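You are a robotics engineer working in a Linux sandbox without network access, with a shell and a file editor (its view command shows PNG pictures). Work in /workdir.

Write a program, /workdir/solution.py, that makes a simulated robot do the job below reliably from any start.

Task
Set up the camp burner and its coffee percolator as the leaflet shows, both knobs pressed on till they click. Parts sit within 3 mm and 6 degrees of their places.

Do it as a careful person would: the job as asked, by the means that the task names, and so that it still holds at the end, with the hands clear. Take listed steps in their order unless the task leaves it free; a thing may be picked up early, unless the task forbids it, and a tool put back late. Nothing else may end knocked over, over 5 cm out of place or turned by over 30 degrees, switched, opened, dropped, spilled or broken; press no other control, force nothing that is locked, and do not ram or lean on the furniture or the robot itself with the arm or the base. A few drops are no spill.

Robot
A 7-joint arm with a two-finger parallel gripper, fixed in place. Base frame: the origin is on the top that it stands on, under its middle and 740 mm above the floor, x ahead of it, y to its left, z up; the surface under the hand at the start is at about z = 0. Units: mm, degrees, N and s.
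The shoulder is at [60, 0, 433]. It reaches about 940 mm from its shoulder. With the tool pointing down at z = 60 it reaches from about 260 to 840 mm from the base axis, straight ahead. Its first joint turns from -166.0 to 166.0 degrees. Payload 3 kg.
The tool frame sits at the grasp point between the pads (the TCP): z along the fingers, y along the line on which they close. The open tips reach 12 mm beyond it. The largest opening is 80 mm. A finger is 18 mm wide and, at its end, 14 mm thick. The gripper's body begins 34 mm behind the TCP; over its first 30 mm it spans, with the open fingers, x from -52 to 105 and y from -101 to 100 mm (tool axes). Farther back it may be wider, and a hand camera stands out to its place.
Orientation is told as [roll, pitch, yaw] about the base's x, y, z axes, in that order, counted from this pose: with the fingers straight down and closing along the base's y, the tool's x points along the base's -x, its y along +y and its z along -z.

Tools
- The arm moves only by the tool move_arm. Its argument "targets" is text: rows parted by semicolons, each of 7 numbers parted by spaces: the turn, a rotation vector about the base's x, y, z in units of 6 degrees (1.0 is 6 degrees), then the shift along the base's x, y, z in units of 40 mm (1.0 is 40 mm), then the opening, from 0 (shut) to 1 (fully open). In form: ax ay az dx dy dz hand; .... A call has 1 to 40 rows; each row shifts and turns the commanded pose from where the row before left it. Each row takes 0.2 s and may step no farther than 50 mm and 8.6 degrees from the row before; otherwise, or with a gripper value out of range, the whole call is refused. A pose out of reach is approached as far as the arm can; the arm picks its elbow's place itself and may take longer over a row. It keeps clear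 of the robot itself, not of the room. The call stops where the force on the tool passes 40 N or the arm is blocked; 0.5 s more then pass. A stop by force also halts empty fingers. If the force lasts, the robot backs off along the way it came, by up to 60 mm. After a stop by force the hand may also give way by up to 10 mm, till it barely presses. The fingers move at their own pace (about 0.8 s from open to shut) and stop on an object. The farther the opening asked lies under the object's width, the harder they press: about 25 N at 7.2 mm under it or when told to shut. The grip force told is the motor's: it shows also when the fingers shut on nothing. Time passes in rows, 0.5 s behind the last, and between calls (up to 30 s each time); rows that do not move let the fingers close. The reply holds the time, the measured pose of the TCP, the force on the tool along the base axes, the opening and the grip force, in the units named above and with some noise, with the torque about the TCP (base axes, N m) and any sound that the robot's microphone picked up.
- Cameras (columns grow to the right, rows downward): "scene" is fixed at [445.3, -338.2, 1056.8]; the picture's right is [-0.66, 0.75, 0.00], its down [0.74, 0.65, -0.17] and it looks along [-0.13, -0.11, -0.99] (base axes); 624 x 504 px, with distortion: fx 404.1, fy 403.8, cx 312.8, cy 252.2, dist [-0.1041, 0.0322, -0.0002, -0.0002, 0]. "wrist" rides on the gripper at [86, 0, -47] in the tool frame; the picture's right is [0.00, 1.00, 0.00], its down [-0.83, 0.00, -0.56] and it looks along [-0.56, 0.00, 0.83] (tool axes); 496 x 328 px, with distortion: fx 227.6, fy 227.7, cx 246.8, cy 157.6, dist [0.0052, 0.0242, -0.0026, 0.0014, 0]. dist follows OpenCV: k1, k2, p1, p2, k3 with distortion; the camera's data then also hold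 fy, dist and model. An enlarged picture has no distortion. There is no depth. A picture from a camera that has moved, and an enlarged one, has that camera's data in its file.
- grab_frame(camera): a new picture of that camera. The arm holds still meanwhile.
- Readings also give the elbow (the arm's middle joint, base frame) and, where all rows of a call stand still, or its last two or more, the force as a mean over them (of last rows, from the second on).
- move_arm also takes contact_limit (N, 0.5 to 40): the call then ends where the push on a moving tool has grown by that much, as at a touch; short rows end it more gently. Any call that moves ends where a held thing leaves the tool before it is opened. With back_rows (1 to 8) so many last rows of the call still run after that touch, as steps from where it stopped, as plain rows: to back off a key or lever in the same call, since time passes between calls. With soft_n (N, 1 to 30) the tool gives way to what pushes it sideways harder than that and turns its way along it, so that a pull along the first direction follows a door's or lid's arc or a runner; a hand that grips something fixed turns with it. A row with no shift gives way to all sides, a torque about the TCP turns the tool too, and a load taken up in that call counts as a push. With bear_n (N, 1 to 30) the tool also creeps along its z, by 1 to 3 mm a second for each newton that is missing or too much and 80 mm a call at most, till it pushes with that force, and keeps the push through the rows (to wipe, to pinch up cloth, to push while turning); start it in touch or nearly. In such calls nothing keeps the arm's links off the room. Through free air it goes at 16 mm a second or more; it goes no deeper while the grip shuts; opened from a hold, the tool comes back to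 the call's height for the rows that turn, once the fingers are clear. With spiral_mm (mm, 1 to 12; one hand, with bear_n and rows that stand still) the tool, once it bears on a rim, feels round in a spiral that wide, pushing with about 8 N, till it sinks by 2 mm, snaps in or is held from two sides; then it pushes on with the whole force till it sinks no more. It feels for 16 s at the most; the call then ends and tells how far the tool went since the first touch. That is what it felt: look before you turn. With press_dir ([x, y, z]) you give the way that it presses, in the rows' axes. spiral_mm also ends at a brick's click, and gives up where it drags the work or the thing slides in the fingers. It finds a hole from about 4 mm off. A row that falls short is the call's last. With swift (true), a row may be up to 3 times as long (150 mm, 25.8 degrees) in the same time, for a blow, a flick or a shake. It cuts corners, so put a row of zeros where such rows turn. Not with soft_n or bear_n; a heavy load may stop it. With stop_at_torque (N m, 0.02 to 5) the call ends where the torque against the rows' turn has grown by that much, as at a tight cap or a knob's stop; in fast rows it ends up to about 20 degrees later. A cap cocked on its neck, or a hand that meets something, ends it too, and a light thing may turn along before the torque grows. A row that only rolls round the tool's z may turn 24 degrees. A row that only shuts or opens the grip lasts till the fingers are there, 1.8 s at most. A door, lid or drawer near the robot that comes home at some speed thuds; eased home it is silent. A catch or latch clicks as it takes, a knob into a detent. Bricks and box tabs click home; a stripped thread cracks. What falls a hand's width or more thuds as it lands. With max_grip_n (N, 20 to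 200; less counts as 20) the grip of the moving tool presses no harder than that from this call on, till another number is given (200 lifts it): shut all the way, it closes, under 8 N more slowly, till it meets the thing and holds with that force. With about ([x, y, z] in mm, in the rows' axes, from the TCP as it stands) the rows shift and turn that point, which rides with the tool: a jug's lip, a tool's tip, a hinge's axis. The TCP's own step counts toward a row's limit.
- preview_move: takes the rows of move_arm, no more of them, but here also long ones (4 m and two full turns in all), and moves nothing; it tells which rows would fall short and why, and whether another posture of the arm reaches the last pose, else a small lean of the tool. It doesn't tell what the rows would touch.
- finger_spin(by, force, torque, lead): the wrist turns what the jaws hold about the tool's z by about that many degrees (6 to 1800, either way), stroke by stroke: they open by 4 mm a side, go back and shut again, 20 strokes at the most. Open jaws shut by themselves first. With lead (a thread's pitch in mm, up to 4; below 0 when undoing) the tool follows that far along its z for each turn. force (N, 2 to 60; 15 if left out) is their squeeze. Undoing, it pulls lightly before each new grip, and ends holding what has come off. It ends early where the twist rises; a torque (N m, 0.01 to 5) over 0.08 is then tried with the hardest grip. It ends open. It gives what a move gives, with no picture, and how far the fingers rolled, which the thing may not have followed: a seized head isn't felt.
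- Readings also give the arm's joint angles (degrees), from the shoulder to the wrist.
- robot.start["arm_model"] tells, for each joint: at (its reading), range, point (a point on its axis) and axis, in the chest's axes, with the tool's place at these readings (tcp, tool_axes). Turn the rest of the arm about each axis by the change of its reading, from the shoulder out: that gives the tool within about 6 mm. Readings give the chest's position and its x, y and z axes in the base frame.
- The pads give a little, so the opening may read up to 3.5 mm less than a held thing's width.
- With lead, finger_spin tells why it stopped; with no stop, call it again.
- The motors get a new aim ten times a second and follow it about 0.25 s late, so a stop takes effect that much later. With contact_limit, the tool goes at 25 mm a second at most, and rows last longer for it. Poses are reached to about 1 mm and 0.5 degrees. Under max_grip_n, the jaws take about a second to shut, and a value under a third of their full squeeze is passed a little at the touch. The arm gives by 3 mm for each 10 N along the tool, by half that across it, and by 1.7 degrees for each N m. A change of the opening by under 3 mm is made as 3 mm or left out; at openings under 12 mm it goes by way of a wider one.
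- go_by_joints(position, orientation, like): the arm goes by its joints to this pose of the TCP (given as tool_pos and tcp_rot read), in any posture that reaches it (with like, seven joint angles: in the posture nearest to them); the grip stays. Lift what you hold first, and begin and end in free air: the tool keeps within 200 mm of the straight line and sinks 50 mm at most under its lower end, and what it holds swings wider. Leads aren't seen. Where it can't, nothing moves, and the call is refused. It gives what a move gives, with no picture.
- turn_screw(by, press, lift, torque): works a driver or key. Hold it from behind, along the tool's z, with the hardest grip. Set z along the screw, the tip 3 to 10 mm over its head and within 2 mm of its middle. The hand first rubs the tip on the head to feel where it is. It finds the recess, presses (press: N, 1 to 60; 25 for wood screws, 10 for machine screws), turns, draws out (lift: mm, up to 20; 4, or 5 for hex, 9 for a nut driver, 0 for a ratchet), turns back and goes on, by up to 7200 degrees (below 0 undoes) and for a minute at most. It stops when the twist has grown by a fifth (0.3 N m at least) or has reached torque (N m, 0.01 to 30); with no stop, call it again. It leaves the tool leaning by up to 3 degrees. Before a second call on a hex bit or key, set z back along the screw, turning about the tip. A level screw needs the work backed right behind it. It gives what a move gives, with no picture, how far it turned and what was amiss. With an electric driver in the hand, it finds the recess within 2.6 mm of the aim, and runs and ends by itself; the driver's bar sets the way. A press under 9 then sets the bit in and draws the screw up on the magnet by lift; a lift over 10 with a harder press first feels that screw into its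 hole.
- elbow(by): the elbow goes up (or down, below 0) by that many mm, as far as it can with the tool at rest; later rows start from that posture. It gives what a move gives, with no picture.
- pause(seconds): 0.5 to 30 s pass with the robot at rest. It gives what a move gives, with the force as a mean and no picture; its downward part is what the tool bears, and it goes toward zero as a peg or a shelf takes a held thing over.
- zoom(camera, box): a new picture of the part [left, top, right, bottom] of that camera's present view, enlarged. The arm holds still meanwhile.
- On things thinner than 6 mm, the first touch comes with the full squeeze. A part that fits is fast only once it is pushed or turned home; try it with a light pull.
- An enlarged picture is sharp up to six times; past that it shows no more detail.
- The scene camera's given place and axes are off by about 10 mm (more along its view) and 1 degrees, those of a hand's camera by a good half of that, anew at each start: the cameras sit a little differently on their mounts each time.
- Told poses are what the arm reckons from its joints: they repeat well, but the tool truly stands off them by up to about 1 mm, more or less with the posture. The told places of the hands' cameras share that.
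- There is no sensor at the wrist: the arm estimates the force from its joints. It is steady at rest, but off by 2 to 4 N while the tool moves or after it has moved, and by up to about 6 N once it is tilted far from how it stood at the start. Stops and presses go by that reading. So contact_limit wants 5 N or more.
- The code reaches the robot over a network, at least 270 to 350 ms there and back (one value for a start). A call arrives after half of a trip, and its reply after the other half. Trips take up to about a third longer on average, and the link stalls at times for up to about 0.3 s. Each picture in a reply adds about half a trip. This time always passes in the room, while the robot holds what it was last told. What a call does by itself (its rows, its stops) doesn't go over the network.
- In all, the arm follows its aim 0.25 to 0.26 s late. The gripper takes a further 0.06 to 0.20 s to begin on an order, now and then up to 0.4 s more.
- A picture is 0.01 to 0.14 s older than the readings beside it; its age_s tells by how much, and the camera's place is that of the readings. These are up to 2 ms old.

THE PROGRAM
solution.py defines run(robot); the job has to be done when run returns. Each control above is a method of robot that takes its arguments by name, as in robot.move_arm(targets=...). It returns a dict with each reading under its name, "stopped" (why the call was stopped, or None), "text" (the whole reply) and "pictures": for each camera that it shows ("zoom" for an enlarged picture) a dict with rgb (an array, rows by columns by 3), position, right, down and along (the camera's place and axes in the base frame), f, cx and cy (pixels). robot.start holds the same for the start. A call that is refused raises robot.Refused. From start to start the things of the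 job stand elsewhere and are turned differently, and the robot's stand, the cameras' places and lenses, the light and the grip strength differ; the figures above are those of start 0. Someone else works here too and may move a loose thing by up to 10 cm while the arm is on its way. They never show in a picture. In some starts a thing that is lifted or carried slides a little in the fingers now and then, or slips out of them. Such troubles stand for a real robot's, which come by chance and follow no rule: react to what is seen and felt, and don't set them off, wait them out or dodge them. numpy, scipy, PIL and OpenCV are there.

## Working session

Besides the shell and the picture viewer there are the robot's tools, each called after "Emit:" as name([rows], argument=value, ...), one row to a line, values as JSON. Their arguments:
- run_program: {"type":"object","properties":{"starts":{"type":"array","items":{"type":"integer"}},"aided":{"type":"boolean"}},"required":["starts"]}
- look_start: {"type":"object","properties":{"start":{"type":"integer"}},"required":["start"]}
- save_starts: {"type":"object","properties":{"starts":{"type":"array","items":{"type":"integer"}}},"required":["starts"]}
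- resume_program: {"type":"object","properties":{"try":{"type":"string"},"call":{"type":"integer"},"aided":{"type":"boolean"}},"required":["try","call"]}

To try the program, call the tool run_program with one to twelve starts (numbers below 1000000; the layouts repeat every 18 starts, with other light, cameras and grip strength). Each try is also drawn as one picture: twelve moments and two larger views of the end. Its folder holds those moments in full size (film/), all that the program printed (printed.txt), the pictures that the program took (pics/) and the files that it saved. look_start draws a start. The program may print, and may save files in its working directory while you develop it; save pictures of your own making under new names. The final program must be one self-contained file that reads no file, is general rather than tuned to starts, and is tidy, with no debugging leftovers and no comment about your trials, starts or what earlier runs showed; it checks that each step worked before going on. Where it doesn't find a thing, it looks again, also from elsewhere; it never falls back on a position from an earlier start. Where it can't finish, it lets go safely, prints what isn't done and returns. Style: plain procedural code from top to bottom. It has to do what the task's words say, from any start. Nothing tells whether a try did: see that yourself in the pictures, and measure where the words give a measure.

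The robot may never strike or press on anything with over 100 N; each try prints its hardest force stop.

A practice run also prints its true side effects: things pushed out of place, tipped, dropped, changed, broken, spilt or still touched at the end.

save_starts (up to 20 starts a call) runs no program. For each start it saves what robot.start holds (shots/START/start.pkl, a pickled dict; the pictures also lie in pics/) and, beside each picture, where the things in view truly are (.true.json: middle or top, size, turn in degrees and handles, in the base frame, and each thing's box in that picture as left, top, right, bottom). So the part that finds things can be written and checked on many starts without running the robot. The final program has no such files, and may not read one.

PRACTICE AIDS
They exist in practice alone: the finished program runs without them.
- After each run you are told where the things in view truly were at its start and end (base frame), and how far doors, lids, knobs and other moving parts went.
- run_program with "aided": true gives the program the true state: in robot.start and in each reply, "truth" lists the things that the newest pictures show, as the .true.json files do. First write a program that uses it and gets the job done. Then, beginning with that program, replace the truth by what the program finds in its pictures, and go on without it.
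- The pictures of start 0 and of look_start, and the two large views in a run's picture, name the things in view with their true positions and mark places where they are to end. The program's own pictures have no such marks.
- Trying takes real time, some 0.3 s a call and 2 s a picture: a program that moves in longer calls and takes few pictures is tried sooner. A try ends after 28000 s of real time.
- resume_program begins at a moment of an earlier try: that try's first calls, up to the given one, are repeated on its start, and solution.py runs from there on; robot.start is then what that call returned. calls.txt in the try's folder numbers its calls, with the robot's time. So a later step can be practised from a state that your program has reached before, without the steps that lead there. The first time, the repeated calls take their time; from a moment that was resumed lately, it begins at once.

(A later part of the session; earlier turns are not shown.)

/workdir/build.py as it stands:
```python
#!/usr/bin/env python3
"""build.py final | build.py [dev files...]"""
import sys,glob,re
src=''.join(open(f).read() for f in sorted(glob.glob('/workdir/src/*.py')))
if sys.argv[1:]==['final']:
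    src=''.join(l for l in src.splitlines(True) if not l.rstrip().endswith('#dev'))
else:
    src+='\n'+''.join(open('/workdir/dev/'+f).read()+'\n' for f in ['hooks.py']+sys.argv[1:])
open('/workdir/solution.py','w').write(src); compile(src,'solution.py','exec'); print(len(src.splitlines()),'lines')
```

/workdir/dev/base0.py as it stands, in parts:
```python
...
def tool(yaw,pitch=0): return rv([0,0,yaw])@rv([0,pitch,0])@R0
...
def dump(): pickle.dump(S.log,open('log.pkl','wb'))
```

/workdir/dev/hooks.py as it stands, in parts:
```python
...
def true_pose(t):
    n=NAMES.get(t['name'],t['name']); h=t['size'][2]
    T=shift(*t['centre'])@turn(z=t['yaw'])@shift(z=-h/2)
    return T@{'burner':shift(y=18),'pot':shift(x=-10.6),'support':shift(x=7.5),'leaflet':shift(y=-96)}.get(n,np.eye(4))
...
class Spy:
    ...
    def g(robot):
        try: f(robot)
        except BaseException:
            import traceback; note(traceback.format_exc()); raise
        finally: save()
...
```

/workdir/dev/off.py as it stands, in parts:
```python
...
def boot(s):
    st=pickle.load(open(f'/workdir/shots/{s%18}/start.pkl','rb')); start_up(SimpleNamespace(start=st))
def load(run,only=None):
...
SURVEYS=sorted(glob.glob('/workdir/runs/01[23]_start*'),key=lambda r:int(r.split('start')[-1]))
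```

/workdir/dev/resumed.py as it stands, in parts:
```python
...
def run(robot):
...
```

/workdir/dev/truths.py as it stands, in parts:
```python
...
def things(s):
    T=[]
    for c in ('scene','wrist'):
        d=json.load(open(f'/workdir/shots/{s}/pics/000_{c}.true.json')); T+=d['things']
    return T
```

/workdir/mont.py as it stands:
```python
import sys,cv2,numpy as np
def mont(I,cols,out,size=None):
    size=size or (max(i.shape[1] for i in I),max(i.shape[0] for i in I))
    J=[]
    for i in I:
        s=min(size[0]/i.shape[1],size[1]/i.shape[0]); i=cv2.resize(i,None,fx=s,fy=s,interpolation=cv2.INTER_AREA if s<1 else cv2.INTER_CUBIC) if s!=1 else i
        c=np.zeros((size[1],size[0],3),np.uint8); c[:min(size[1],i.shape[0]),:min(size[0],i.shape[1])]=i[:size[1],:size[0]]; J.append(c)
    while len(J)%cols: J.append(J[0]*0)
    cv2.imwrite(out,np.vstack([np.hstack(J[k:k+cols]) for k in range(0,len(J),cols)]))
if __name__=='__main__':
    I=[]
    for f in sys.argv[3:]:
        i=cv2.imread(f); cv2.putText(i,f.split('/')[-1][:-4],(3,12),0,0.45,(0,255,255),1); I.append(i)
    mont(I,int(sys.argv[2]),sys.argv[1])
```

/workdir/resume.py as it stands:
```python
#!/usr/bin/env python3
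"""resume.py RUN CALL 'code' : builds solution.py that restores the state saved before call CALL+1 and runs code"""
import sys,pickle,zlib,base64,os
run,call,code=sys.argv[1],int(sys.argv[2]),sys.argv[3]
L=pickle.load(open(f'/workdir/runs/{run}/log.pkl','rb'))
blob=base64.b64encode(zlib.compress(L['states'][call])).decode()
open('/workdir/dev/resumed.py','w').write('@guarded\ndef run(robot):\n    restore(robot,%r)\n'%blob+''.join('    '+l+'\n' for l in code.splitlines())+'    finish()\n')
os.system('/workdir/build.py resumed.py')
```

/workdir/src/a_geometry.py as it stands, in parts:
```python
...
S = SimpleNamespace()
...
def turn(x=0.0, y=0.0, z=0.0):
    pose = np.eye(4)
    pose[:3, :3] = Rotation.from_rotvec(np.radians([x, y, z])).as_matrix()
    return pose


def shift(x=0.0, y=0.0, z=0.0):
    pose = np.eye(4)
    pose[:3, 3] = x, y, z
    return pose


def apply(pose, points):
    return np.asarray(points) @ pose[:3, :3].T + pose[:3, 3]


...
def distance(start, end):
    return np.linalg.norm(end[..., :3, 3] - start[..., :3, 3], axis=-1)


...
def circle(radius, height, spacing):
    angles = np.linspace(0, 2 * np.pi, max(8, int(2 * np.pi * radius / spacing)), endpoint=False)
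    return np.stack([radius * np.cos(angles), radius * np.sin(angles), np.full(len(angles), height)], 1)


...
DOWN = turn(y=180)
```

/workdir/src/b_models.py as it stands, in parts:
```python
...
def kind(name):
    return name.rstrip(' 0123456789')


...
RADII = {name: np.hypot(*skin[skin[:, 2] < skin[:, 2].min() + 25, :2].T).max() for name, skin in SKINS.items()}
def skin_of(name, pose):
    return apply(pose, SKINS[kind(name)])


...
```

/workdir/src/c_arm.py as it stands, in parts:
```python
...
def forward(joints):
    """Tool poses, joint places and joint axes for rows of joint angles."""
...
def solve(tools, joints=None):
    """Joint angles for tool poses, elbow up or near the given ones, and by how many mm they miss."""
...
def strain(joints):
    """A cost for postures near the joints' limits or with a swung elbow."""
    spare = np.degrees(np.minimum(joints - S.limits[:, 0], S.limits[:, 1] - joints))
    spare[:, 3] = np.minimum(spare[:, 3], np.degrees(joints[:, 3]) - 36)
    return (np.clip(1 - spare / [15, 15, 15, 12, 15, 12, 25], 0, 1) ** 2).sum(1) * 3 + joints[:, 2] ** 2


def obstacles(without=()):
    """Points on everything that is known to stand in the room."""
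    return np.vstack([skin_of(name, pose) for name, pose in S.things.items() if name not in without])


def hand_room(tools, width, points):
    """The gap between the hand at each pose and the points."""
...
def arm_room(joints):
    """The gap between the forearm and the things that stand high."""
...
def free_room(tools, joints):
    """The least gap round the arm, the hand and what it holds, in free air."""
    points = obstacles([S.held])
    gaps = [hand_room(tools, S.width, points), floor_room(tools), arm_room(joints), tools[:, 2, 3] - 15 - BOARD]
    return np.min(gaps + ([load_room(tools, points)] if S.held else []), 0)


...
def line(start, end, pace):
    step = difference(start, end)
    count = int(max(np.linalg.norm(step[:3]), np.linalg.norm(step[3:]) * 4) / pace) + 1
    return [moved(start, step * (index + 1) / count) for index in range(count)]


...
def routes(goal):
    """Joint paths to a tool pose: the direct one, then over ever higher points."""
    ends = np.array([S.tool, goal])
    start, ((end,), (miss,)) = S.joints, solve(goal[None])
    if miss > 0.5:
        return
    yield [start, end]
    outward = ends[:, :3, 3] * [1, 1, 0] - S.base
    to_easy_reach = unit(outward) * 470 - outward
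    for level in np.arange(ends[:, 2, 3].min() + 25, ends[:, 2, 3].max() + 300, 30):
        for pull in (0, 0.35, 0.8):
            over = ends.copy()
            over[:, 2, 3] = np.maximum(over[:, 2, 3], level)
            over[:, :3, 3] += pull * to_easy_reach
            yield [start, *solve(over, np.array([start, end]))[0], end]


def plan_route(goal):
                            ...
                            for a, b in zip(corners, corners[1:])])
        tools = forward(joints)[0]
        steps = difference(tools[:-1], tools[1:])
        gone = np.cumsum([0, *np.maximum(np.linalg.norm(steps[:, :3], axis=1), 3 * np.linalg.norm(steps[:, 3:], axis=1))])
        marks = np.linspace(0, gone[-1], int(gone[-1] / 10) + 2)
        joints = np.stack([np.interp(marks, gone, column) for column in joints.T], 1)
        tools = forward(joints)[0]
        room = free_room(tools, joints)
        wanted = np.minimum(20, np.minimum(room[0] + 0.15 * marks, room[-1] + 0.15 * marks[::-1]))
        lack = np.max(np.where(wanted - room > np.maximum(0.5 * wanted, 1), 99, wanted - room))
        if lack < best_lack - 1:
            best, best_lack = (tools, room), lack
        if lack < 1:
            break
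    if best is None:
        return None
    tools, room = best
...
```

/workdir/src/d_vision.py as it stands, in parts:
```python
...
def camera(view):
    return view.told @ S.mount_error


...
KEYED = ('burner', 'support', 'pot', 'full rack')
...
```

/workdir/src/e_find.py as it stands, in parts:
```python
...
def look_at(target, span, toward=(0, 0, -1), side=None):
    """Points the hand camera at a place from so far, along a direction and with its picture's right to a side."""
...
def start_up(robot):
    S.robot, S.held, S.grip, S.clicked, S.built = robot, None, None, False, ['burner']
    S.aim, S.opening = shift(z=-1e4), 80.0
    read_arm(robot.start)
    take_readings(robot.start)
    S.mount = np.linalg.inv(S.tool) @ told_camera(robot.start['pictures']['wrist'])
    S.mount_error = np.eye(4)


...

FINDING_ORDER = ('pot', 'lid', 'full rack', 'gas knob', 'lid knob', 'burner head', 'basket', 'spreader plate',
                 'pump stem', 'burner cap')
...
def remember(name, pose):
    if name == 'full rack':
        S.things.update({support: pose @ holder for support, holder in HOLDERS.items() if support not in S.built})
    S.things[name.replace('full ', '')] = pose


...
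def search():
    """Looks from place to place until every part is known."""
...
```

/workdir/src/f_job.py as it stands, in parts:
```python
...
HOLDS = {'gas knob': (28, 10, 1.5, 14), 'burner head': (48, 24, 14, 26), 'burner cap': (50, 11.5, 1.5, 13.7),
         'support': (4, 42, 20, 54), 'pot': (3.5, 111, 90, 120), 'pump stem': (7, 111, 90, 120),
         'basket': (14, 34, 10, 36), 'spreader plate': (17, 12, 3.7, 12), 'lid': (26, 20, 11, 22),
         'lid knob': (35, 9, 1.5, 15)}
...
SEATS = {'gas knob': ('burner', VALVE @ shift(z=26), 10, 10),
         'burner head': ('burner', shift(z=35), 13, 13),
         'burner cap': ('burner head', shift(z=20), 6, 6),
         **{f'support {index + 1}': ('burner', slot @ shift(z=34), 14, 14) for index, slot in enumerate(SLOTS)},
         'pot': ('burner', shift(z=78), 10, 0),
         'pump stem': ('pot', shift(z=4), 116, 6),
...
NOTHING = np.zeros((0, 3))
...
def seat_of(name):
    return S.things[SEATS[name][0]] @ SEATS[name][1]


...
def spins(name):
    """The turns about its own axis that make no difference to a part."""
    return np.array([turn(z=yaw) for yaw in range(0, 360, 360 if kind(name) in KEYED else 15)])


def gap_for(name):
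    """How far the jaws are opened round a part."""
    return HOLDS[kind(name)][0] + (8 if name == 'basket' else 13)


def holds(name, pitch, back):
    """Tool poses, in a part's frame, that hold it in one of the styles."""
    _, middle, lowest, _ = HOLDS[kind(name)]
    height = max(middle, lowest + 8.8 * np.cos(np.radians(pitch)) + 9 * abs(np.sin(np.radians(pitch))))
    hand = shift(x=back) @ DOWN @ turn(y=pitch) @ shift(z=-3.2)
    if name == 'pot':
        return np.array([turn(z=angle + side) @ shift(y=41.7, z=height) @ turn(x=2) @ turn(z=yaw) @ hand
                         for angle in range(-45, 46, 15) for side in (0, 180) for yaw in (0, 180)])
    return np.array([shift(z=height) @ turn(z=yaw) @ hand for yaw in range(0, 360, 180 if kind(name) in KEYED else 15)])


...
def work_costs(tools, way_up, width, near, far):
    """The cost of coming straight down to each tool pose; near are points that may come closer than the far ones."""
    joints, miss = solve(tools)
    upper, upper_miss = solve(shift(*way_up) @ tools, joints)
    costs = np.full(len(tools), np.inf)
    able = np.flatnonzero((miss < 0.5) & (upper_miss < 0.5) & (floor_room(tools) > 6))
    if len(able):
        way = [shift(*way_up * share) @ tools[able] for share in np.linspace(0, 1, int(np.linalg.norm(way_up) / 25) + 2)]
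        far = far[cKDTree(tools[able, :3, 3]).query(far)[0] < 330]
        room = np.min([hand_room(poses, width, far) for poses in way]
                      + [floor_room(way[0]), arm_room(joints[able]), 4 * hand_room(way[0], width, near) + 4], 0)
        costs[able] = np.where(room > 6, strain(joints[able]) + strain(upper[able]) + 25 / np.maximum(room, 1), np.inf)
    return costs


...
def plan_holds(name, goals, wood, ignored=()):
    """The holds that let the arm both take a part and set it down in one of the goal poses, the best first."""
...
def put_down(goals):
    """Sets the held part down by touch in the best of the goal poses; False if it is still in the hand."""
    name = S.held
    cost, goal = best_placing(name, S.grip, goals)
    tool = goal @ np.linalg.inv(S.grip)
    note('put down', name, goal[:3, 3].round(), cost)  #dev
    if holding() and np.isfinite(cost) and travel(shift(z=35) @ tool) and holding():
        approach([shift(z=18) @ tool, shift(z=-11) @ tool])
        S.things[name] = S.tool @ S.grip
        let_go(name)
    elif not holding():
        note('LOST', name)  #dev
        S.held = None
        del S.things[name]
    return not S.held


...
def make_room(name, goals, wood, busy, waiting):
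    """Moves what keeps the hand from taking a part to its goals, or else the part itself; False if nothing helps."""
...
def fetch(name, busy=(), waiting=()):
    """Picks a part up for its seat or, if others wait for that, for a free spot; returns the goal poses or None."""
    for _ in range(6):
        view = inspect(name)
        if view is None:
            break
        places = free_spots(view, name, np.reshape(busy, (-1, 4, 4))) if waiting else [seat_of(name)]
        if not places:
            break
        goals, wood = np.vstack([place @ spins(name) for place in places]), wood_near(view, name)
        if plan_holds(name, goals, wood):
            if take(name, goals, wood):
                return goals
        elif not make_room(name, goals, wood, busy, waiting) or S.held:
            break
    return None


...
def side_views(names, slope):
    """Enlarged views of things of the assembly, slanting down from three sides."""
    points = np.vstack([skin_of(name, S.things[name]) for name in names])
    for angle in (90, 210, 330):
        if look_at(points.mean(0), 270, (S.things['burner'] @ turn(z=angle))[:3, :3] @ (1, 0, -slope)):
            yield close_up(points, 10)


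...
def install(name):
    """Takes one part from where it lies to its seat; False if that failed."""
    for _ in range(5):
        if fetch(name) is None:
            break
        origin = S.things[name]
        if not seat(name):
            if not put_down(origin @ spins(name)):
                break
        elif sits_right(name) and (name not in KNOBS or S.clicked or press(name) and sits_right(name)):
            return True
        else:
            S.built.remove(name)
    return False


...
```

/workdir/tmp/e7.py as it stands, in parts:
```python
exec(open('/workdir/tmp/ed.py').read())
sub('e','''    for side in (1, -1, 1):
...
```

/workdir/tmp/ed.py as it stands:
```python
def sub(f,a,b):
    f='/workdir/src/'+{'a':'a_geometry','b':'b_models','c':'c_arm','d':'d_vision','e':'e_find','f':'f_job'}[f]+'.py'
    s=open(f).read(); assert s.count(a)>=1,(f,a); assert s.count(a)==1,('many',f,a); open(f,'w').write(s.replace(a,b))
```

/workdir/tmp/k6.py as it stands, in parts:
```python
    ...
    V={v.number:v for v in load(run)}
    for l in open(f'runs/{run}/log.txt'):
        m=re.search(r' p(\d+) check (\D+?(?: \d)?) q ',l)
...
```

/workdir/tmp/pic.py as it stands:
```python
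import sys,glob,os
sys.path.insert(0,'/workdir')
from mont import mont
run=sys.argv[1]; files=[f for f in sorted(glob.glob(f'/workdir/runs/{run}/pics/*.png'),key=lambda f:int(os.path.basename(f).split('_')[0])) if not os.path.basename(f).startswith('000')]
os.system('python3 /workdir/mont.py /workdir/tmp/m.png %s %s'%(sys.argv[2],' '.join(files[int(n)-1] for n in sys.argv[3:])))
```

```bash
cd /workdir && grep -h "POT OFF" runs/02[56]_start*/log.txt /dev/null -H | sed 's/runs\/02._start//; s/\/log.txt//; s/ at .*//' | awk '{$2=$3=$4=$5="";print}' | cut -c1-70 | paste - - ; grep -n "in hand lid q" runs/026_start52/log.txt | cut -c1-30; awk '/look lid /{f=1} f' runs/026_start52/log.txt | cut -c1-200 | sed -n 1,22p
```

```text
44:     POT OFF [-0.9 2. 0. -0. 0. 0.2]	44:     POT OFF [ 0.1 -0.2 -0. 0. 0. 0.4]
46:     POT OFF [-0.4 0.3 -0. -0. -0. 0.7]	48:     POT OFF [ 0.7 2.6 -0.3 -0.2 -0.2 0.7]
48:     POT OFF [-0.1 -0.4 -0. -0. -0. -0.1]	49:     POT OFF [-1.3 2. 0.1 -0. 0. 0.9]
49:     POT OFF [-0.4 -0.3 0.1 0. -0. 1. ]	50:     POT OFF [-0.4 0.5 -0.2 0. -0.1 0.4]
53:     POT OFF [-1. -0. -0.1 -0.3 -0. 0.3]	55:     POT OFF [-1.7 -0.1 -0.2 0.2 -0.2 -0.6]
55:     POT OFF [ 1.6 0. -0. 0. 0. -0.1]	55:     POT OFF [-1.5 1.1 -0. -0. 0. -0.4]
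56:     POT OFF [-0.4 0.2 0. -0. -0.1 0.4]	57:     POT OFF [-0.6 2.7 0. -0.1 0.1 -0.5]
57:     POT OFF [0.2 0.2 0. 0. 0. 0.6]	58:     POT OFF [-1. -0.3 0.1 0.2 -0.2 0.2]
59:     POT OFF [ 0.7 0.7 0.1 0.1 -0.1 -1. ]	
215: 647.6  951 c285 p93 in ha
 623.1  923 c275 p91 look lid 0.85 at [ 248. -335.    8.] tilt 0
 623.1  926 c275 p91 hold lid cost 3.3 (0, 0, 20) of 142
 623.1  926 c275 p91 travel [ 249. -335.   66.] 14
 631.0  931 c278 p92 look lid 0.90 at [ 249. -334.    8.] tilt 0
 637.4  935 c281 p92 down [ 0.3 -0.5  0.7  0.  -0.5  0.1]
 638.7  936 c282 p92 shut 25.2
 641.1  939 c283 p92 lifted 25.2
 641.1  942 c283 p92 travel [ 126. -486.  256.] 23
 647.6  951 c285 p93 in hand lid q 0.87 0.87 [ 0.   0.6 -0.2  0.1  0.   0. ] [ 0.1  0.6 -0.2  0.1  0.   0. ] at [ 124. -486.  232.] tilt 1
 647.6  953 c286 p94 target pot q 0.81 [-0.3 -0.3 -0.1 -0.   0.   0. ]
 653.8  959 c289 p94 entry [-0.3 -0.2  0.5  0.3 -0.3 -0.4]
 655.7  963 c290 p94 sunk [ 0.7 -0.2 -1.7 -0.1  0.2  0.2] [0.6 0.4 1.3] 25.0 False
 659.9  974 c293 p95 check lid q 0.16 0 [-0.8  3.8 -0.2  0.   0.1 -0. ] at [ 124. -482.  192.] tilt 0
 659.9  974 c293 p95 travel [ 159. -486.  383.] 16
 664.8  977 c295 p96 check lid q 0.17 0 [-0.9  3.3  0.  -0.  -0.   0. ] at [ 124. -483.  192.] tilt 0
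 664.8  978 c295 p96 travel [ 108. -457.  383.] 23
 671.1  982 c297 p97 check lid q 0.15 0 [-1.1  3.2  0.  -0.1 -0.1  0. ] at [ 124. -483.  192.] tilt 0
 671.1  982 c297 p97 travel [ 108. -516.  383.] 23
 677.4  986 c299 p98 check lid q 0.20 0 [-1.1  3.1 -0.   0.   0.  -0. ] at [ 124. -483.  192.] tilt 0
 677.4  986 c299 p98 travel [ 137. -444.  434.] 9
 680.9  989 c302 p100 look lid 0.27 at [ 124. -482.  192.] tilt 2
 680.9  990 c302 p100 travel [ 197. -256.  333.] 16
```

```bash
cd /workdir && ./resume.py 026_start55 380 "def peek(tag):
    r=S.robot.grab_frame(camera='scene'); note(tag,[(t['name'],t['centre'],t['tilt']) for t in r['truth'] if 'lid' in t['name'] or t['name']=='coffee pot'])
peek('before')
set_opening(0); peek('shut')
aim=shift(x=1.6)@S.aim
for _ in range(2):
  for pose in (shift(z=4) @ S.aim, shift(z=4) @ aim, aim):
    glide(pose, 2); peek('moved')
  aim=shift(-1,-1.7)@aim"
```

```text
1629 lines
```

Emit:
resume_program(try="026_start55", call=380, aided=true)

```text
start 55: the program ran to its end; ended at 836 s after 16 calls; force stops 0; side effects: pc pot is still touched; picture: runs/028_start55/film.png
truly, at the start (base frame, mm): camp burner middle [506.0, 157.0, 24.0], turned 41.0 degrees; burner head middle [484.0, -18.0, 13.0], turned -148.0 degrees; burner cap middle [177.0, 63.0, 16.0], turned 60.0 degrees; pot support middle [437.0, 3.0, 35.0], turned 45.0 degrees; pot support middle [401.0, 39.0, 35.0], turned 45.0 degrees; pot support middle [366.0, 74.0, 35.0], turned 45.0 degrees; coffee pot middle [461.0, 356.0, 66.0], turned 46.0 degrees; pump stem middle [320.0, 163.0, 68.0], turned 155.0 degrees; coffee basket middle [715.0, 416.0, 27.0], turned 38.0 degrees; spreader plate middle [798.0, 362.0, 14.0],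 turned 114.0 degrees; pot lid middle [664.0, 234.0, 19.0], turned 111.0 degrees; gas knob middle [231.0, 27.0, 16.0], turned -174.0 degrees; lid knob middle [291.0, -49.0, 21.0], turned 22.0 degrees; percolator leaflet middle [236.0, 416.0, 133.0], turned 35.0 degrees
truly, at the end (base frame, mm): camp burner middle [506.0, 157.0, 24.0], turned 41.0 degrees; pot support middle [538.0, 179.0, 61.0], turned 11.0 degrees; pot support middle [480.0, 129.0, 61.0], turned -109.0 degrees; pot support middle [465.0, 203.0, 61.0], turned 131.0 degrees; coffee pot middle [503.0, 177.0, 138.0], turned 42.0 degrees; pot lid middle [495.0, 170.0, 203.0], turned 173.0 degrees; gas knob middle [554.0, 103.0, 34.0], turned 151.0 degrees; lid knob middle [495.0, 170.0, 215.0], turned 114.0 degrees; coffee pot board middle [646.0, 356.0, 4.0], turned 38.0 degrees; burner board middle [325.0, 34.0, 12.0], turned 45.0 degrees; percolator leaflet middle [236.0, 416.0, 133.0], turned 35.0 degrees
```

```bash
cd /workdir && cut -c1-220 runs/028_start55/log.txt
```

```text
 819.4  701 c381 p121 before [('coffee pot', [502.0, 178.0, 138.0], 0), ('pot lid', [495.0, 171.0, 203.0], 0), ('lid knob', [495.0, 171.0, 215.0], 0)]
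 821.8  708 c383 p122 shut [('coffee pot', [502.0, 178.0, 138.0], 0), ('pot lid', [494.0, 172.0, 203.0], 0), ('lid knob', [494.0, 172.0, 215.0], 0)]
 824.2  718 c385 p123 moved [('coffee pot', [503.0, 179.0, 139.0], 2), ('pot lid', [494.0, 172.0, 204.0], 2), ('lid knob', [493.0, 171.0, 216.0], 2)]
 826.1  728 c387 p124 moved [('coffee pot', [504.0, 179.0, 139.0], 2), ('pot lid', [495.0, 171.0, 204.0], 2), ('lid knob', [495.0, 171.0, 216.0], 2)]
 828.5  739 c389 p125 moved [('coffee pot', [504.0, 178.0, 138.0], 0), ('pot lid', [496.0, 171.0, 203.0], 0), ('lid knob', [496.0, 171.0, 215.0], 0)]
 830.8  749 c391 p126 moved [('coffee pot', [505.0, 179.0, 139.0], 2), ('pot lid', [496.0, 172.0, 204.0], 2), ('lid knob', [495.0, 171.0, 216.0], 2)]
 832.8  758 c393 p127 moved [('coffee pot', [504.0, 178.0, 139.0], 2), ('pot lid', [494.0, 170.0, 204.0], 2), ('lid knob', [494.0, 170.0, 216.0], 2)]
 835.1  769 c395 p128 moved [('coffee pot', [503.0, 177.0, 138.0], 0), ('pot lid', [495.0, 170.0, 203.0], 0), ('lid knob', [495.0, 170.0, 215.0], 0)]
 835.1  771 c396 p129 END
```

```bash
cd /workdir; ./lg 026_start54 170 400 all | cut -c1-130 | tail -12; ./lg 026_start60 600 900 all | cut -c1-130 | tail -62 | head -24; python3 - <<'E'
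import os,re
def last(run):
    l=[x for x in open(f'/workdir/runs/{run}/log.txt')]; return [re.search(r' p(\d+)',x)[1] for x in l[-3:]]
print(last('026_start54'),last('026_start60'))
E
```

```text
177 c72 p33 travel [160. -485. 107.] 26
183 c74 p34 in hand burner head q .76 .77 [-.3 .4 -.1 -.2 0 -.1] [-.3 .4 -.1 -.3 -.1 -.1] at [159. -484. 77.] tilt 1
183 c75 p35 target burner q .93 [.1 -.6 -.2 0 0 0]
189 c78 p35 entry [-.3 -.5 .3 0 -.2 -.1]
191 c79 p35 < move_arm [159.8, -485.2, 63.8] [.8, -3.7, -.3] 46.8 row 5: touch
191 c79 p35 sunk [.3 .5 -.3 .1 .1 .2] [.8 -3.7 -.3] 46.8 False
195 c82 p36 check burner head q .88 0 [.2 .4 -.3 0 0 0] at [160. -484. 35.] tilt 0
195 c82 p36 travel [258. -710. 251.] 19
201 c85 p38 look burner cap .97 at [216. -721. 8.] tilt 0
201 c85 p38 travel [258. -710. 251.] 3
207 c88 p40 look burner cap .97 at [216. -721. 8.] tilt 0
217 c90 p41 END
614 c276 p93 travel [341. -168. 56.] None
614 c276 p93 hold lid knob cost 6.3 (20, 0, 14) of 7
614 c276 p93 travel [340. -168. 59.] None
614 c276 p93 hold lid knob cost 7.5 (30, 0, 14) of 6
614 c276 p93 travel [340. -169. 59.] None
614 c276 p93 hold lid knob cost 8.1 (-20, 0, 2) of 5
614 c276 p93 travel [340. -168. 59.] None
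614 c276 p93 travel [379. -189. 250.] 3
646 c279 p95 look lid knob .76 at [341. -168. 8.] tilt 0
646 c279 p95 hold lid knob cost 4.9 (-10, 0, 1) of 12
646 c279 p95 travel [341. -168. 58.] None
646 c279 p95 hold lid knob cost 4.9 (-10, 0, 2) of 11
646 c279 p95 travel [341. -168. 58.] None
646 c279 p95 hold lid knob cost 5.4 (10, 0, 14) of 10
646 c279 p95 travel [341. -168. 58.] None
646 c279 p95 hold lid knob cost 5.8 (0, 0, 23) of 9
646 c279 p95 travel [341. -168. 56.] None
646 c279 p95 hold lid knob cost 6.2 (0, 0, 0) of 8
646 c279 p95 travel [341. -168. 56.] None
646 c279 p95 hold lid knob cost 6.3 (20, 0, 14) of 7
646 c279 p95 travel [340. -168. 59.] None
646 c279 p95 hold lid knob cost 7.5 (30, 0, 14) of 6
646 c279 p95 travel [340. -169. 59.] None
646 c279 p95 hold lid knob cost 8.1 (-20, 0, 2) of 5
['38', '40', '41'] ['101', '101', '102']
```

```bash
cd /workdir && python3 tmp/pic.py 026_start54 1 37 && cp tmp/m.png tmp/a.png; python3 tmp/pic.py 026_start60 1 94 && cp tmp/m.png tmp/b.png; ./lg 026_start51 | head -8;  python3 tmp/pic.py 026_start51 1 51 && cp tmp/m.png tmp/c.png; python3 mont.py tmp/m.png 3 tmp/a.png tmp/b.png tmp/c.png
```

```text
175 c72 p35 look burner head .00 at [802. -305. 8.] tilt 0
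251 c99 p51 look burner head .27 at [752. -354. 8.] tilt 0
322 c125 p67 look burner head .26 at [756. -350. 8.] tilt 0
394 c151 p83 look burner head .27 at [752. -354. 8.] tilt 0
468 c177 p98 look burner head .19 at [753. -354. 8.] tilt 0
543 c203 p113 look burner head .26 at [756. -350. 8.] tilt 0
616 c230 p129 look burner head .24 at [756. -350. 8.] tilt 0
688 c256 p145 look burner head .27 at [752. -354. 8.] tilt 0
```

View /workdir/tmp/m.png

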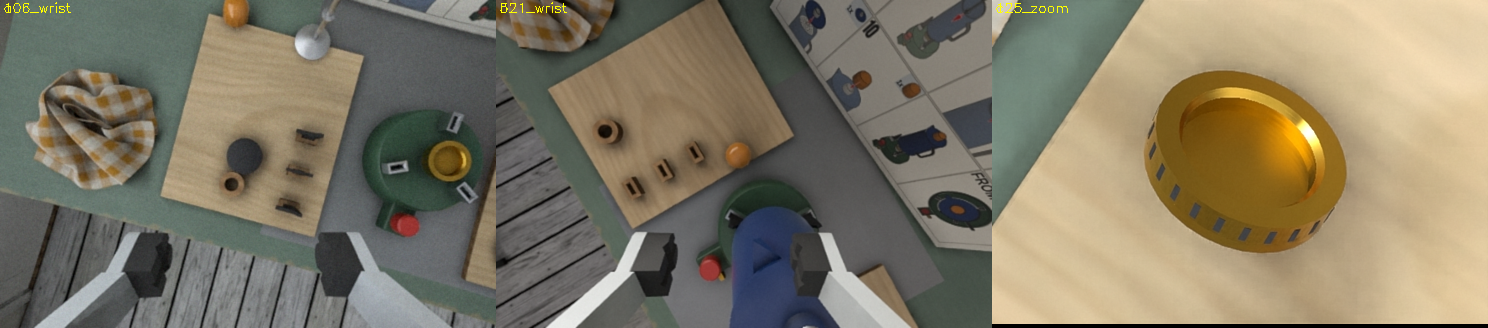

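```bash
cd /workdir && cat > tmp/r2.py <<'E'
exec(open('/workdir/dev/off.py').read())
def at(run,c):
    boot(int(run.split('start')[-1])); L=pickle.load(open(f'runs/{run}/log.pkl','rb')); vars(S).update(pickle.loads(L['states'][c]))
at('026_start54',88); name='burner cap'; pose=S.things[name]
print({k:v[:3,3].round().tolist() for k,v in S.things.items() if distance(v,pose)<200})
for pitch,back in [(0,0),(20,0),(38,0),(-20,0)]:
    H=np.array([turn(z=d)@h for h in holds(name,pitch,back) for d in (0,5,10)])
    T=pose@H; j,m=solve(T)
    r={k:hand_room(T,gap_for(name),skin_of(k,S.things[k])) for k in S.things if k!=name}
    tot=np.min(list(r.values()),0)
    for i in np.argsort(-tot)[:4]: print(pitch,i*5,'miss %.1f'%m[i],{k:round(v[i],1) for k,v in r.items() if v[i]<12})
at('026_start60',276); name='lid knob'; pose=S.things[name]
print({k:v[:3,3].round().tolist() for k,v in S.things.items() if distance(v,pose)<200}, S.tool[:3,3].round(), S.width)
goals=seat_of(name)@spins(name)
o=plan_holds(name,goals,NOTHING)
goal=pose@shift(z=35)@o[0].hold
for n,corners in enumerate(routes(goal)):
        joints = np.vstack([np.linspace(a, b, int(np.abs(b - a).max() / 0.02) + 2) for a, b in zip(corners, corners[1:])])
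        tools = forward(joints)[0]; room=free_room(tools,joints); i=room.argmin()
        if n%4==0: print(n,len(room),'min %.1f'%room[i],i,tools[i][:3,3].round(),'end',room[-1].round(1),room[0].round(1),'arm',arm_room(joints).min().round(),np.degrees(corners[-1]).round())
E
python3 tmp/r2.py
```

```text
{'support 1': [168.0, -644.0, 8.0], 'support 2': [218.0, -644.0, 8.0], 'support 3': [268.0, -644.0, 8.0], 'rack': [218.0, -644.0, 8.0], 'lid knob': [28.0, -785.0, 6.0], 'pump stem': [35.0, -670.0, 8.0], 'burner cap': [216.0, -721.0, 8.0]}
0 125 miss 0.0 {'support 3': np.float64(4.4), 'rack': np.float64(4.5)}
0 305 miss 0.0 {'support 1': np.float64(8.3), 'support 3': np.float64(4.4), 'rack': np.float64(4.5)}
0 310 miss 0.0 {'support 1': np.float64(8.3), 'support 3': np.float64(4.0), 'rack': np.float64(7.4)}
0 130 miss 2.9 {'support 3': np.float64(4.0), 'rack': np.float64(7.4)}
20 315 miss 98.2 {'support 3': np.float64(7.8), 'rack': np.float64(7.2)}
20 310 miss 117.3 {'support 3': np.float64(10.1), 'rack': np.float64(4.7)}
20 320 miss 75.3 {'support 3': np.float64(3.6), 'rack': np.float64(10.0)}
20 305 miss 132.5 {'rack': np.float64(2.6)}
38 320 miss 657.2 {'support 3': np.float64(9.5), 'rack': np.float64(6.8)}
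38 325 miss 660.0 {'support 3': np.float64(5.4), 'rack': np.float64(9.0)}
38 315 miss 651.0 {'rack': np.float64(4.4)}
38 210 miss 113.6 {'support 1': np.float64(3.4), 'rack': np.float64(3.8)}
-20 135 miss 98.1 {'support 3': np.float64(7.8), 'rack': np.float64(7.2)}
-20 130 miss 117.5 {'support 3': np.float64(10.1), 'rack': np.float64(4.7)}
-20 140 miss 77.1 {'support 3': np.float64(3.6), 'rack': np.float64(10.0)}
-20 125 miss 132.7 {'rack': np.float64(2.6)}
{'burner': [453.0, -185.0, 0.0], 'leaflet': [391.0, -4.0, -0.0], 'pot': [453.0, -185.0, 78.0], 'lid knob': [341.0, -168.0, 8.0], 'basket': [453.0, -184.0, 147.0], 'support 1': [453.0, -134.0, 34.0], 'support 2': [409.0, -210.0, 34.0], 'support 3': [497.0, -210.0, 34.0], 'rack': [308.0, -269.0, 8.0], 'gas knob': [453.0, -275.0, 26.0], 'burner head': [453.0, -184.0, 35.0], 'pump stem': [453.0, -184.0, 82.0], 'burner cap': [453.0, -184.0, 55.0]} [ 378. -189.  251.] 48.4
0 82 min 0.0 17 [ 384. -191.  180.] end 18.1 30.0 arm 69.0 [-56.  37.  20. 162.   9. -23. -64.]
4 90 min 0.0 24 [ 377. -189.  176.] end 18.1 30.0 arm 93.0 [-56.  37.  20. 162.   9. -23. -64.]
8 94 min 0.0 21 [ 410. -205.  210.] end 18.1 30.0 arm 93.0 [-56.  37.  20. 162.   9. -23. -64.]
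12 104 min 0.0 28 [ 453. -227.  220.] end 18.1 30.0 arm 84.0 [-56.  37.  20. 162.   9. -23. -64.]
16 137 min 0.0 117 [ 359. -189.  143.] end 18.1 30.0 arm 93.0 [-56.  37.  20. 162.   9. -23. -64.]
20 125 min 0.0 105 [ 373. -203.  147.] end 18.1 30.0 arm 93.0 [-56.  37.  20. 162.   9. -23. -64.]
24 126 min 0.0 93 [ 422. -231.  210.] end 18.1 30.0 arm 90.0 [-56.  37.  20. 162.   9. -23. -64.]
28 160 min 0.0 140 [ 358. -210.  142.] end 18.1 30.0 arm 93.0 [-56.  37.  20. 162.   9. -23. -64.]
32 159 min 0.0 139 [ 372. -223.  144.] end 18.1 30.0 arm 93.0 [-56.  37.  20. 162.   9. -23. -64.]
36 156 min 0.0 132 [ 401. -240.  160.] end 18.1 30.0 arm 86.0 [-56.  37.  20. 162.   9. -23. -64.]
40 188 min 1.2 174 [ 359. -215.  111.] end 18.1 30.0 arm 92.0 [-56.  37.  20. 162.   9. -23. -64.]
44 192 min 1.1 180 [ 363. -213.  100.] end 18.1 30.0 arm 86.0 [-56.  37.  20. 162.   9. -23. -64.]
48 189 min 0.0 164 [ 405. -260.  158.] end 18.1 30.0 arm 79.0 [-56.  37.  20. 162.   9. -23. -64.]
```

```bash
cd /workdir && cat tmp/u5.py | head -50; head -c 1500 shots/0/pics/000_scene.true.json; ls shots/0 shots/0/pics
```

```text
exec(open('/workdir/dev/off.py').read())
import time
A=[pickle.load(open(f'/workdir/tmp/fit{i}.pkl','rb')) for i in (0,1)]
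for run in SURVEYS[int(sys.argv[1])::2]:
    V=[v for v in load(run) if v.wide and v.on_hand]; S.things={n:true_pose(t) for n,t in S.truth.items() if kind(n) in SHAPES}|dict(stand=shift(*S.base),robot=shift(*S.base)); S.built=['burner']; o=[]; t0=time.time()
    S.middle=S.things['burner'][:3,3]
    for k in A[0]:
        for l in A[0][k]+A[1][k]:
            if l[8]==run and l[5]: S.things[l[7]]=l[6]
    for n in [k for k in S.things if kind(k)=='support']: S.things['holder'+n[-2:]]=S.things[n]
    S.tabletop = Delaunay([pose[:2, 3] for name, pose in S.things.items() if name not in ('stand', 'robot')] + list(apply(S.things['leaflet'], [(-200, 0, 0), (200, 0, 0)])[:, :2]))
    def inspect(n): return min(V,key=lambda v:np.linalg.norm(project(v,S.things[n][:3,3])[0]-v.centre))
    extra=[]
    def take(n,goals,wood): S.P=plan_holds(n,goals,wood)[0]; S.held=n; return True
    def put_down(goals):
        n=S.held; S.held=None; extra.append('%s: %s cost %.1f/%d %s->%s'%(name,n,S.P.cost,S.P.key[0],S.things[n][:3,3].round(),S.P.goal[:3,3].round()))
        cv2.imwrite('/workdir/tmp/sp_%s_%s.png'%(run[-2:],n[:3]),drawn(inspect(n),[(n,S.P.goal)],1.3,'')); S.things[n]=S.P.goal
    for name in SEATS:
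        g=fetch(name); S.held=None
        o.append('%4.1f/%-3d'%(S.P.cost,S.P.key[0]) if g is not None else '  NONE  '); S.things[name]=seat_of(name); S.built.append(name)
    print(run[-2:],' '.join(o),'%.0fs'%(time.time()-t0),*['\n      '+e for e in extra],flush=True)
{"time_s": 0.0, "things": [{"name": "camp burner", "centre": [177.0, -487.0, 24.0], "size": [144.0, 180.0, 48.0], "yaw": 84.0, "tilt": 0, "foot_top_z": [0.0, 48.0], "box": [315, 172, 375, 230]}, {"name": "burner head", "centre": [93.0, -807.0, 21.0], "size": [48.0, 48.0, 26.0], "yaw": 120.0, "tilt": 0, "foot_top_z": [8.0, 34.0], "box": [268, 97, 285, 115]}, {"name": "burner cap", "centre": [216.0, -722.0, 16.0], "size": [50.0, 50.0, 16.0], "yaw": 163.0, "tilt": 0, "foot_top_z": [8.0, 24.0], "box": [260, 148, 279, 166]}, {"name": "pot support", "centre": [268.0, -651.0, 35.0], "size": [31.0, 4.0, 54.0], "yaw": 90.0, "tilt": 0, "foot_top_z": [8.0, 62.0], "box": [269, 179, 280, 191]}, {"name": "pot support", "centre": [218.0, -651.0, 35.0], "size": [31.0, 4.0, 54.0], "yaw": 90.0, "tilt": 0, "foot_top_z": [8.0, 62.0], "box": [282, 166, 293, 178]}, {"name": "pot support", "centre": [168.0, -651.0, 35.0], "size": [31.0, 4.0, 54.0], "yaw": 90.0, "tilt": 0, "foot_top_z": [8.0, 62.0], "box": [295, 152, 305, 165]}, {"name": "coffee pot", "centre": [100.0, -293.0, 68.0], "size": [146.0, 96.0, 120.0], "yaw": 120.0, "tilt": 0, "foot_top_z": [8.0, 128.0], "box": [395, 199, 455, 245]}, {"name": "pump stem", "centre": [35.0, -670.0, 68.0], "size": [50.0, 50.0, 120.0], "yaw": 177.0, "tilt": 0, "foot_top_z": [8.0, 128.0], "box": [318, 102, 336, 133]}, {"name": "coffee basket", "centre": [165.0, -156.0, 27.0], "size": [70.0, 70.0, 38.0], "yaw": 90.0, "tilt": 0, "foot_top_z": [8.0, 46.0], "box":shots/0:
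pics
start.pkl

shots/0/pics:
000_scene.json
000_scene.png
000_scene.true.json
000_wrist.json
000_wrist.png
000_wrist.true.json
```

```bash
cd /workdir && cp -r src tmp/src_v1 && cat > tmp/e1.py <<'E'
exec(open('/workdir/tmp/ed.py').read())
sub('c','''            yield [start, *solve(over, np.array([start, end]))[0], end]
''','''            up, down = (solve(np.array(line(*leg, 50)), joints)[0] for *leg, joints in zip(ends, over, (start, end)))
            yield [start, *up, *down[::-1], end]
''')
E
python3 tmp/e1.py; python3 tmp/r2.py | tail -13 | cut -c1-90; python3 - <<'E'
import pickle,glob,json
import numpy as np
for r in sorted(glob.glob('/workdir/runs/013_start*'))[:3]:
    L=pickle.load(open(r+'/log.pkl','rb'))
    print({k:(v['centre'],v['size'],v['yaw']) for k,v in L['truth'].items() if 'board' in k or k=='burner'}, [k for k in L['truth']][-6:])
print([t['name'] for t in json.load(open('/workdir/shots/0/pics/000_scene.true.json'))['things']])
E
```

```text
0 82 min 0.0 17 [ 384. -191.  180.] end 18.1 30.0 arm 69.0 [-56.  37.  20. 162.   9. -23. 
4 92 min 0.0 24 [ 377. -189.  176.] end 18.1 30.0 arm 93.0 [-56.  37.  20. 162.   9. -23. 
8 96 min 0.0 21 [ 410. -205.  210.] end 18.1 30.0 arm 93.0 [-56.  37.  20. 162.   9. -23. 
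12 111 min 0.0 30 [ 453. -227.  220.] end 18.1 30.0 arm 93.0 [-56.  37.  20. 162.   9. -23
16 217 min 11.1 198 [ 344. -167.  131.] end 18.1 30.0 arm 93.0 [-56.  37.  20. 162.   9. -
20 158 min 0.0 134 [ 360. -179.  144.] end 18.1 30.0 arm 93.0 [-56.  37.  20. 162.   9. -2
24 142 min 0.0 98 [ 403. -207.  208.] end 18.1 30.0 arm 93.0 [-56.  37.  20. 162.   9. -23
28 301 min 4.0 210 [ 367. -157.  205.] end 18.1 30.0 arm 93.0 [-56.  37.  20. 162.   9. -2
32 205 min 1.9 182 [ 354. -174.  144.] end 18.1 30.0 arm 93.0 [-56.  37.  20. 162.   9. -2
36 189 min 0.0 166 [ 365. -183.  147.] end 18.1 30.0 arm 93.0 [-56.  37.  20. 162.   9. -2
40 322 min 10.8 300 [ 345. -167.  136.] end 18.1 30.0 arm 93.0 [-56.  37.  20. 162.   9. -
44 255 min 4.4 230 [ 354. -171.  144.] end 18.1 30.0 arm 93.0 [-56.  37.  20. 162.   9. -2
48 240 min 0.0 218 [ 361. -177.  142.] end 18.1 30.0 arm 93.0 [-56.  37.  20. 162.   9. -2
{'burner': ([177.0, -487.0, 24.0], [144.0, 180.0, 48.0], 84.0), 'coffee pot board': ([170.0, -248.0, 4.0], [260.0, 270.0, 8.0], 90.0), 'burner board': ([168.0, -709.0, 12.0], [230.0, 270.0, 23.0], 90.0)} ['lid', 'gas knob', 'lid knob', 'coffee pot board', 'burner board', 'leaflet']
{'burner': ([459.0, -204.0, 24.0], [144.0, 180.0, 48.0], 4.0), 'coffee pot board': ([699.0, -232.0, 4.0], [260.0, 270.0, 8.0], 3.0), 'burner board': ([222.0, -222.0, 12.0], [230.0, 270.0, 23.0], 0.0)} ['lid', 'gas knob', 'lid knob', 'leaflet', 'coffee pot board', 'burner board']
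{'burner': ([142.0, -489.0, 24.0], [144.0, 180.0, 48.0], 95.0), 'coffee pot board': ([188.0, -255.0, 4.0], [260.0, 270.0, 8.0], 88.0), 'burner board': ([178.0, -703.0, 12.0], [230.0, 270.0, 23.0], 90.0)} ['lid', 'gas knob', 'lid knob', 'coffee pot board', 'leaflet', 'burner board']
['camp burner', 'burner head', 'burner cap', 'pot support', 'pot support', 'pot support', 'coffee pot', 'pump stem', 'coffee basket', 'spreader plate', 'pot lid', 'gas knob', 'lid knob', 'percolator leaflet', 'coffee pot board']
```

```bash
cd /workdir && cat > tmp/e2.py <<'E'
exec(open('/workdir/tmp/ed.py').read())
sub('c','''wanted = np.minimum(20, np.minimum(''','''wanted = np.minimum(10 if S.tight else 20, np.minimum(''')
sub('e','''    S.aim, S.opening = shift(z=-1e4), 80.0
''','''    S.aim, S.opening, S.tight, S.fallen = shift(z=-1e4), 80.0, False, {}
''')
sub('f','''    return np.array([shift(z=height) @ turn(z=yaw) @ hand for yaw in range(0, 360, 180 if kind(name) in KEYED else 15)])
''','''    step = 180 if kind(name) in KEYED else 5 if S.tight else 15
    return np.array([shift(z=height) @ turn(z=yaw) @ hand for yaw in range(0, 360, step)])
''')
sub('f','''    """How far the jaws are opened round a part."""
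    return HOLDS[kind(name)][0] + (8 if name == 'basket' else 13)''','''    """How far the jaws are opened round a part."""
    return HOLDS[kind(name)][0] + (8 if name == 'basket' or S.tight else 13)''')
sub('f','''        costs[able] = np.where(room > 6, strain(joints[able]) + strain(upper[able]) + 25 / np.maximum(room, 1), np.inf)
''','''        costs[able] = np.where(room > (2.5 if S.tight else 6),
                               strain(joints[able]) + strain(upper[able]) + 25 / np.maximum(room, 1), np.inf)
''')
sub('f','''        elif not make_room(name, goals, wood, busy, waiting) or S.held:
            break
''','''        elif not make_room(name, goals, wood, busy, waiting):
            if S.held or S.tight or waiting:
                break
            S.tight = True
''')
sub('f','''    for _ in range(5):
        if fetch(name) is None:''','''    S.tight = False
    for _ in range(5):
        if fetch(name) is None:''')
E
python3 tmp/e2.py
cat > dev/plan_sim.py <<'E'
"""planning-only dry runs on random layouts: plan_sim.py FIRST LAST STEP"""
exec(open('/workdir/dev/off.py').read())
import time
CACHE='/workdir/tmp/layouts.pkl'
if not os.path.exists(CACHE):
    LAY=[]
    for run in SURVEYS:
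        L=pickle.load(open(run+'/log.pkl','rb')); LAY.append((int(run.split('start')[-1]),L['truth']))
    pickle.dump(LAY,open(CACHE,'wb'))
LAY=pickle.load(open(CACHE,'rb'))
LOOSE=[n for n in SEATS if kind(n)!='support']
def frame(t): return shift(*t['centre'][:2],0)@turn(z=t['yaw'])
def boards(T): return [(frame(T[b]),np.array(T[b]['size'][:2])/2) for b in ('burner board','coffee pot board')]
def on_wood(P): return np.any([(np.abs(apply(np.linalg.inv(F),P)[...,:2])<h).all(-1) for F,h in S.boards],0)
def layout(seed,scatter=True):
    rng=np.random.default_rng(seed); s,T=LAY[seed%len(LAY)]; boot(s); S.boards=boards(T)
    S.things['burner']=true_pose(T['burner']); S.things['leaflet']=true_pose(T['leaflet']); S.middle=S.things['burner'][:3,3].copy()
    sup=[true_pose(t) for k,t in T.items() if kind(k)=='support']; rack=sup[0].copy(); rack[:3,3]=np.mean([p[:3,3] for p in sup],0); remember('full rack',rack)
    for n in sorted(LOOSE,key=lambda n:-RADII[n]):
        for k in range(500):
            if scatter:
                _,U=LAY[rng.integers(len(LAY))]; b=min(('burner board','coffee pot board'),key=lambda b:np.hypot(*np.subtract(U[b]['centre'],U[n]['centre'])[:2]))
                P=frame(T[b])@np.linalg.inv(frame(U[b]))@shift(*rng.uniform(-30,30,2))@true_pose(U[n])@turn(z=rng.uniform(-40,40))
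            else: P=shift(*rng.uniform(-1.5,1.5,2))@true_pose(T[n])
            P[2,3]=8 if on_wood(apply(P,circle(RADII[n],0,8))).any() else 0
            r=np.linalg.norm(P[:3,3]-S.base); t=cKDTree(obstacles())
            if not scatter or 130<r<845 and t.query(skin_of(n,P))[0].min()>5 and t.query(P[:3,3]+[0,0,15])[0]>RADII[n]*.9 and distance(P,S.things['burner'])>95: break
        S.things[n]=P
    S.tabletop = Delaunay([pose[:2, 3] for name, pose in S.things.items() if name not in ('stand', 'robot')] + list(apply(S.things['leaflet'], [(-200, 0, 0), (200, 0, 0)])[:, :2]))
    S.tool=S.aim=shift(*S.middle+[0,0,400])@turn(z=np.degrees(np.arctan2(S.middle[1],S.middle[0]-60)))@DOWN; S.joints=solve(S.tool[None])[0][0]
LOG=[]
def note(*a): LOG.append(' '.join(map(str,a)))
def follow(poses,**k):
    for p in list(poses[3::4])+[poses[-1]]: j,m=solve(p[None],S.joints); S.joints=j[0]
    S.tool=S.aim=poses[-1]; S.width=S.opening if S.opening else S.span if hasattr(S,'span') else 0; return True
def feel(goal,*a):
    if S.held and (goal@S.grip)[2,3]<(8 if on_wood((goal@S.grip)[:3,3]) else 0)-3: goal=shift(z=11)@goal
    return follow([goal])
def holding(): return True
def in_reach(g): return solve(g[None],S.joints)[1][0]<1
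def look_again(n,*a): return True
def measure_held(): pass
def measure_base(n): return True
def sits_right(n): S.clicked=False; return True
def inspect(n):
    if not any(look_at(S.things[n][:3,3],span) for span in (330,400)): note('NOLOOK',n); return None
    return SimpleNamespace(told=S.tool@S.mount,f=227.6,centre=np.array([247,158]),size=np.array([496,328]),width=S.width,tool=S.tool,load=None)
def painted(view,name):
    v,u=np.mgrid[:328,:496]; C=camera(view); d=np.stack([(u-247)/227.6,(v-158)/227.6,np.ones(u.shape)],-1)@C[:3,:3].T
    return on_wood(C[:3,3]+d*((8-C[2,3])/np.minimum(d[...,2],-.01))[...,None])
_press=press
def press(n): _press(n); return 'None' not in [l for l in LOG if l.startswith('travel')][-1]
if __name__=='__main__':
  for seed in range(*map(int,sys.argv[1:4])):
    layout(seed,seed>=100); LOG.clear(); t0=time.time(); out=''
    for n in SEATS:
        k=len(LOG); ok=install(n); part=LOG[k:]
        odd=['%dx None'%sum(l.startswith('travel') and 'None' in l for l in part)]*any(l.startswith('travel') and 'None' in l for l in part)+[l[:22] for l in part if l.startswith(('put down','NOLOOK'))]+['TIGHT']*S.tight+['FAILED']*(not ok)
        if odd: out+=' | %s: %s'%(n,', '.join(odd))
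        if not ok: break
    else:
        k=len(LOG); close_up=lambda *a:None; seen=len(list(side_views(('burner','pot'),1)))
        if seen<3: out+=' | side views %d'%seen
    print(seed,'L%d'%(LAY[seed%len(LAY)][0]%18),'%.0fs'%(time.time()-t0),out,flush=True)
E
(python3 dev/plan_sim.py 0 13 2 > tmp/ps0.txt 2>&1 &) ; timeout 570 python3 dev/plan_sim.py 1 13 2 > tmp/ps1.txt 2>&1; cat tmp/ps0.txt tmp/ps1.txt
```

```text
0 L1 54s  | support 1: put down pump stem [27
2 L2 51s  | gas knob: put down pump stem [37, put down burner head [
4 L4 44s 
6 L6 51s 
8 L10 38s 
1 L0 47s  | basket: 1x None, put down basket [ 164.
3 L3 40s 
5 L5 51s  | support 1: put down pot [ 208. -2
7 L7 38s 
9 L13 49s  | gas knob: put down pump stem [ 4
11 L16 35s  | basket: 1x None, put down basket [ 164., FAILED
```

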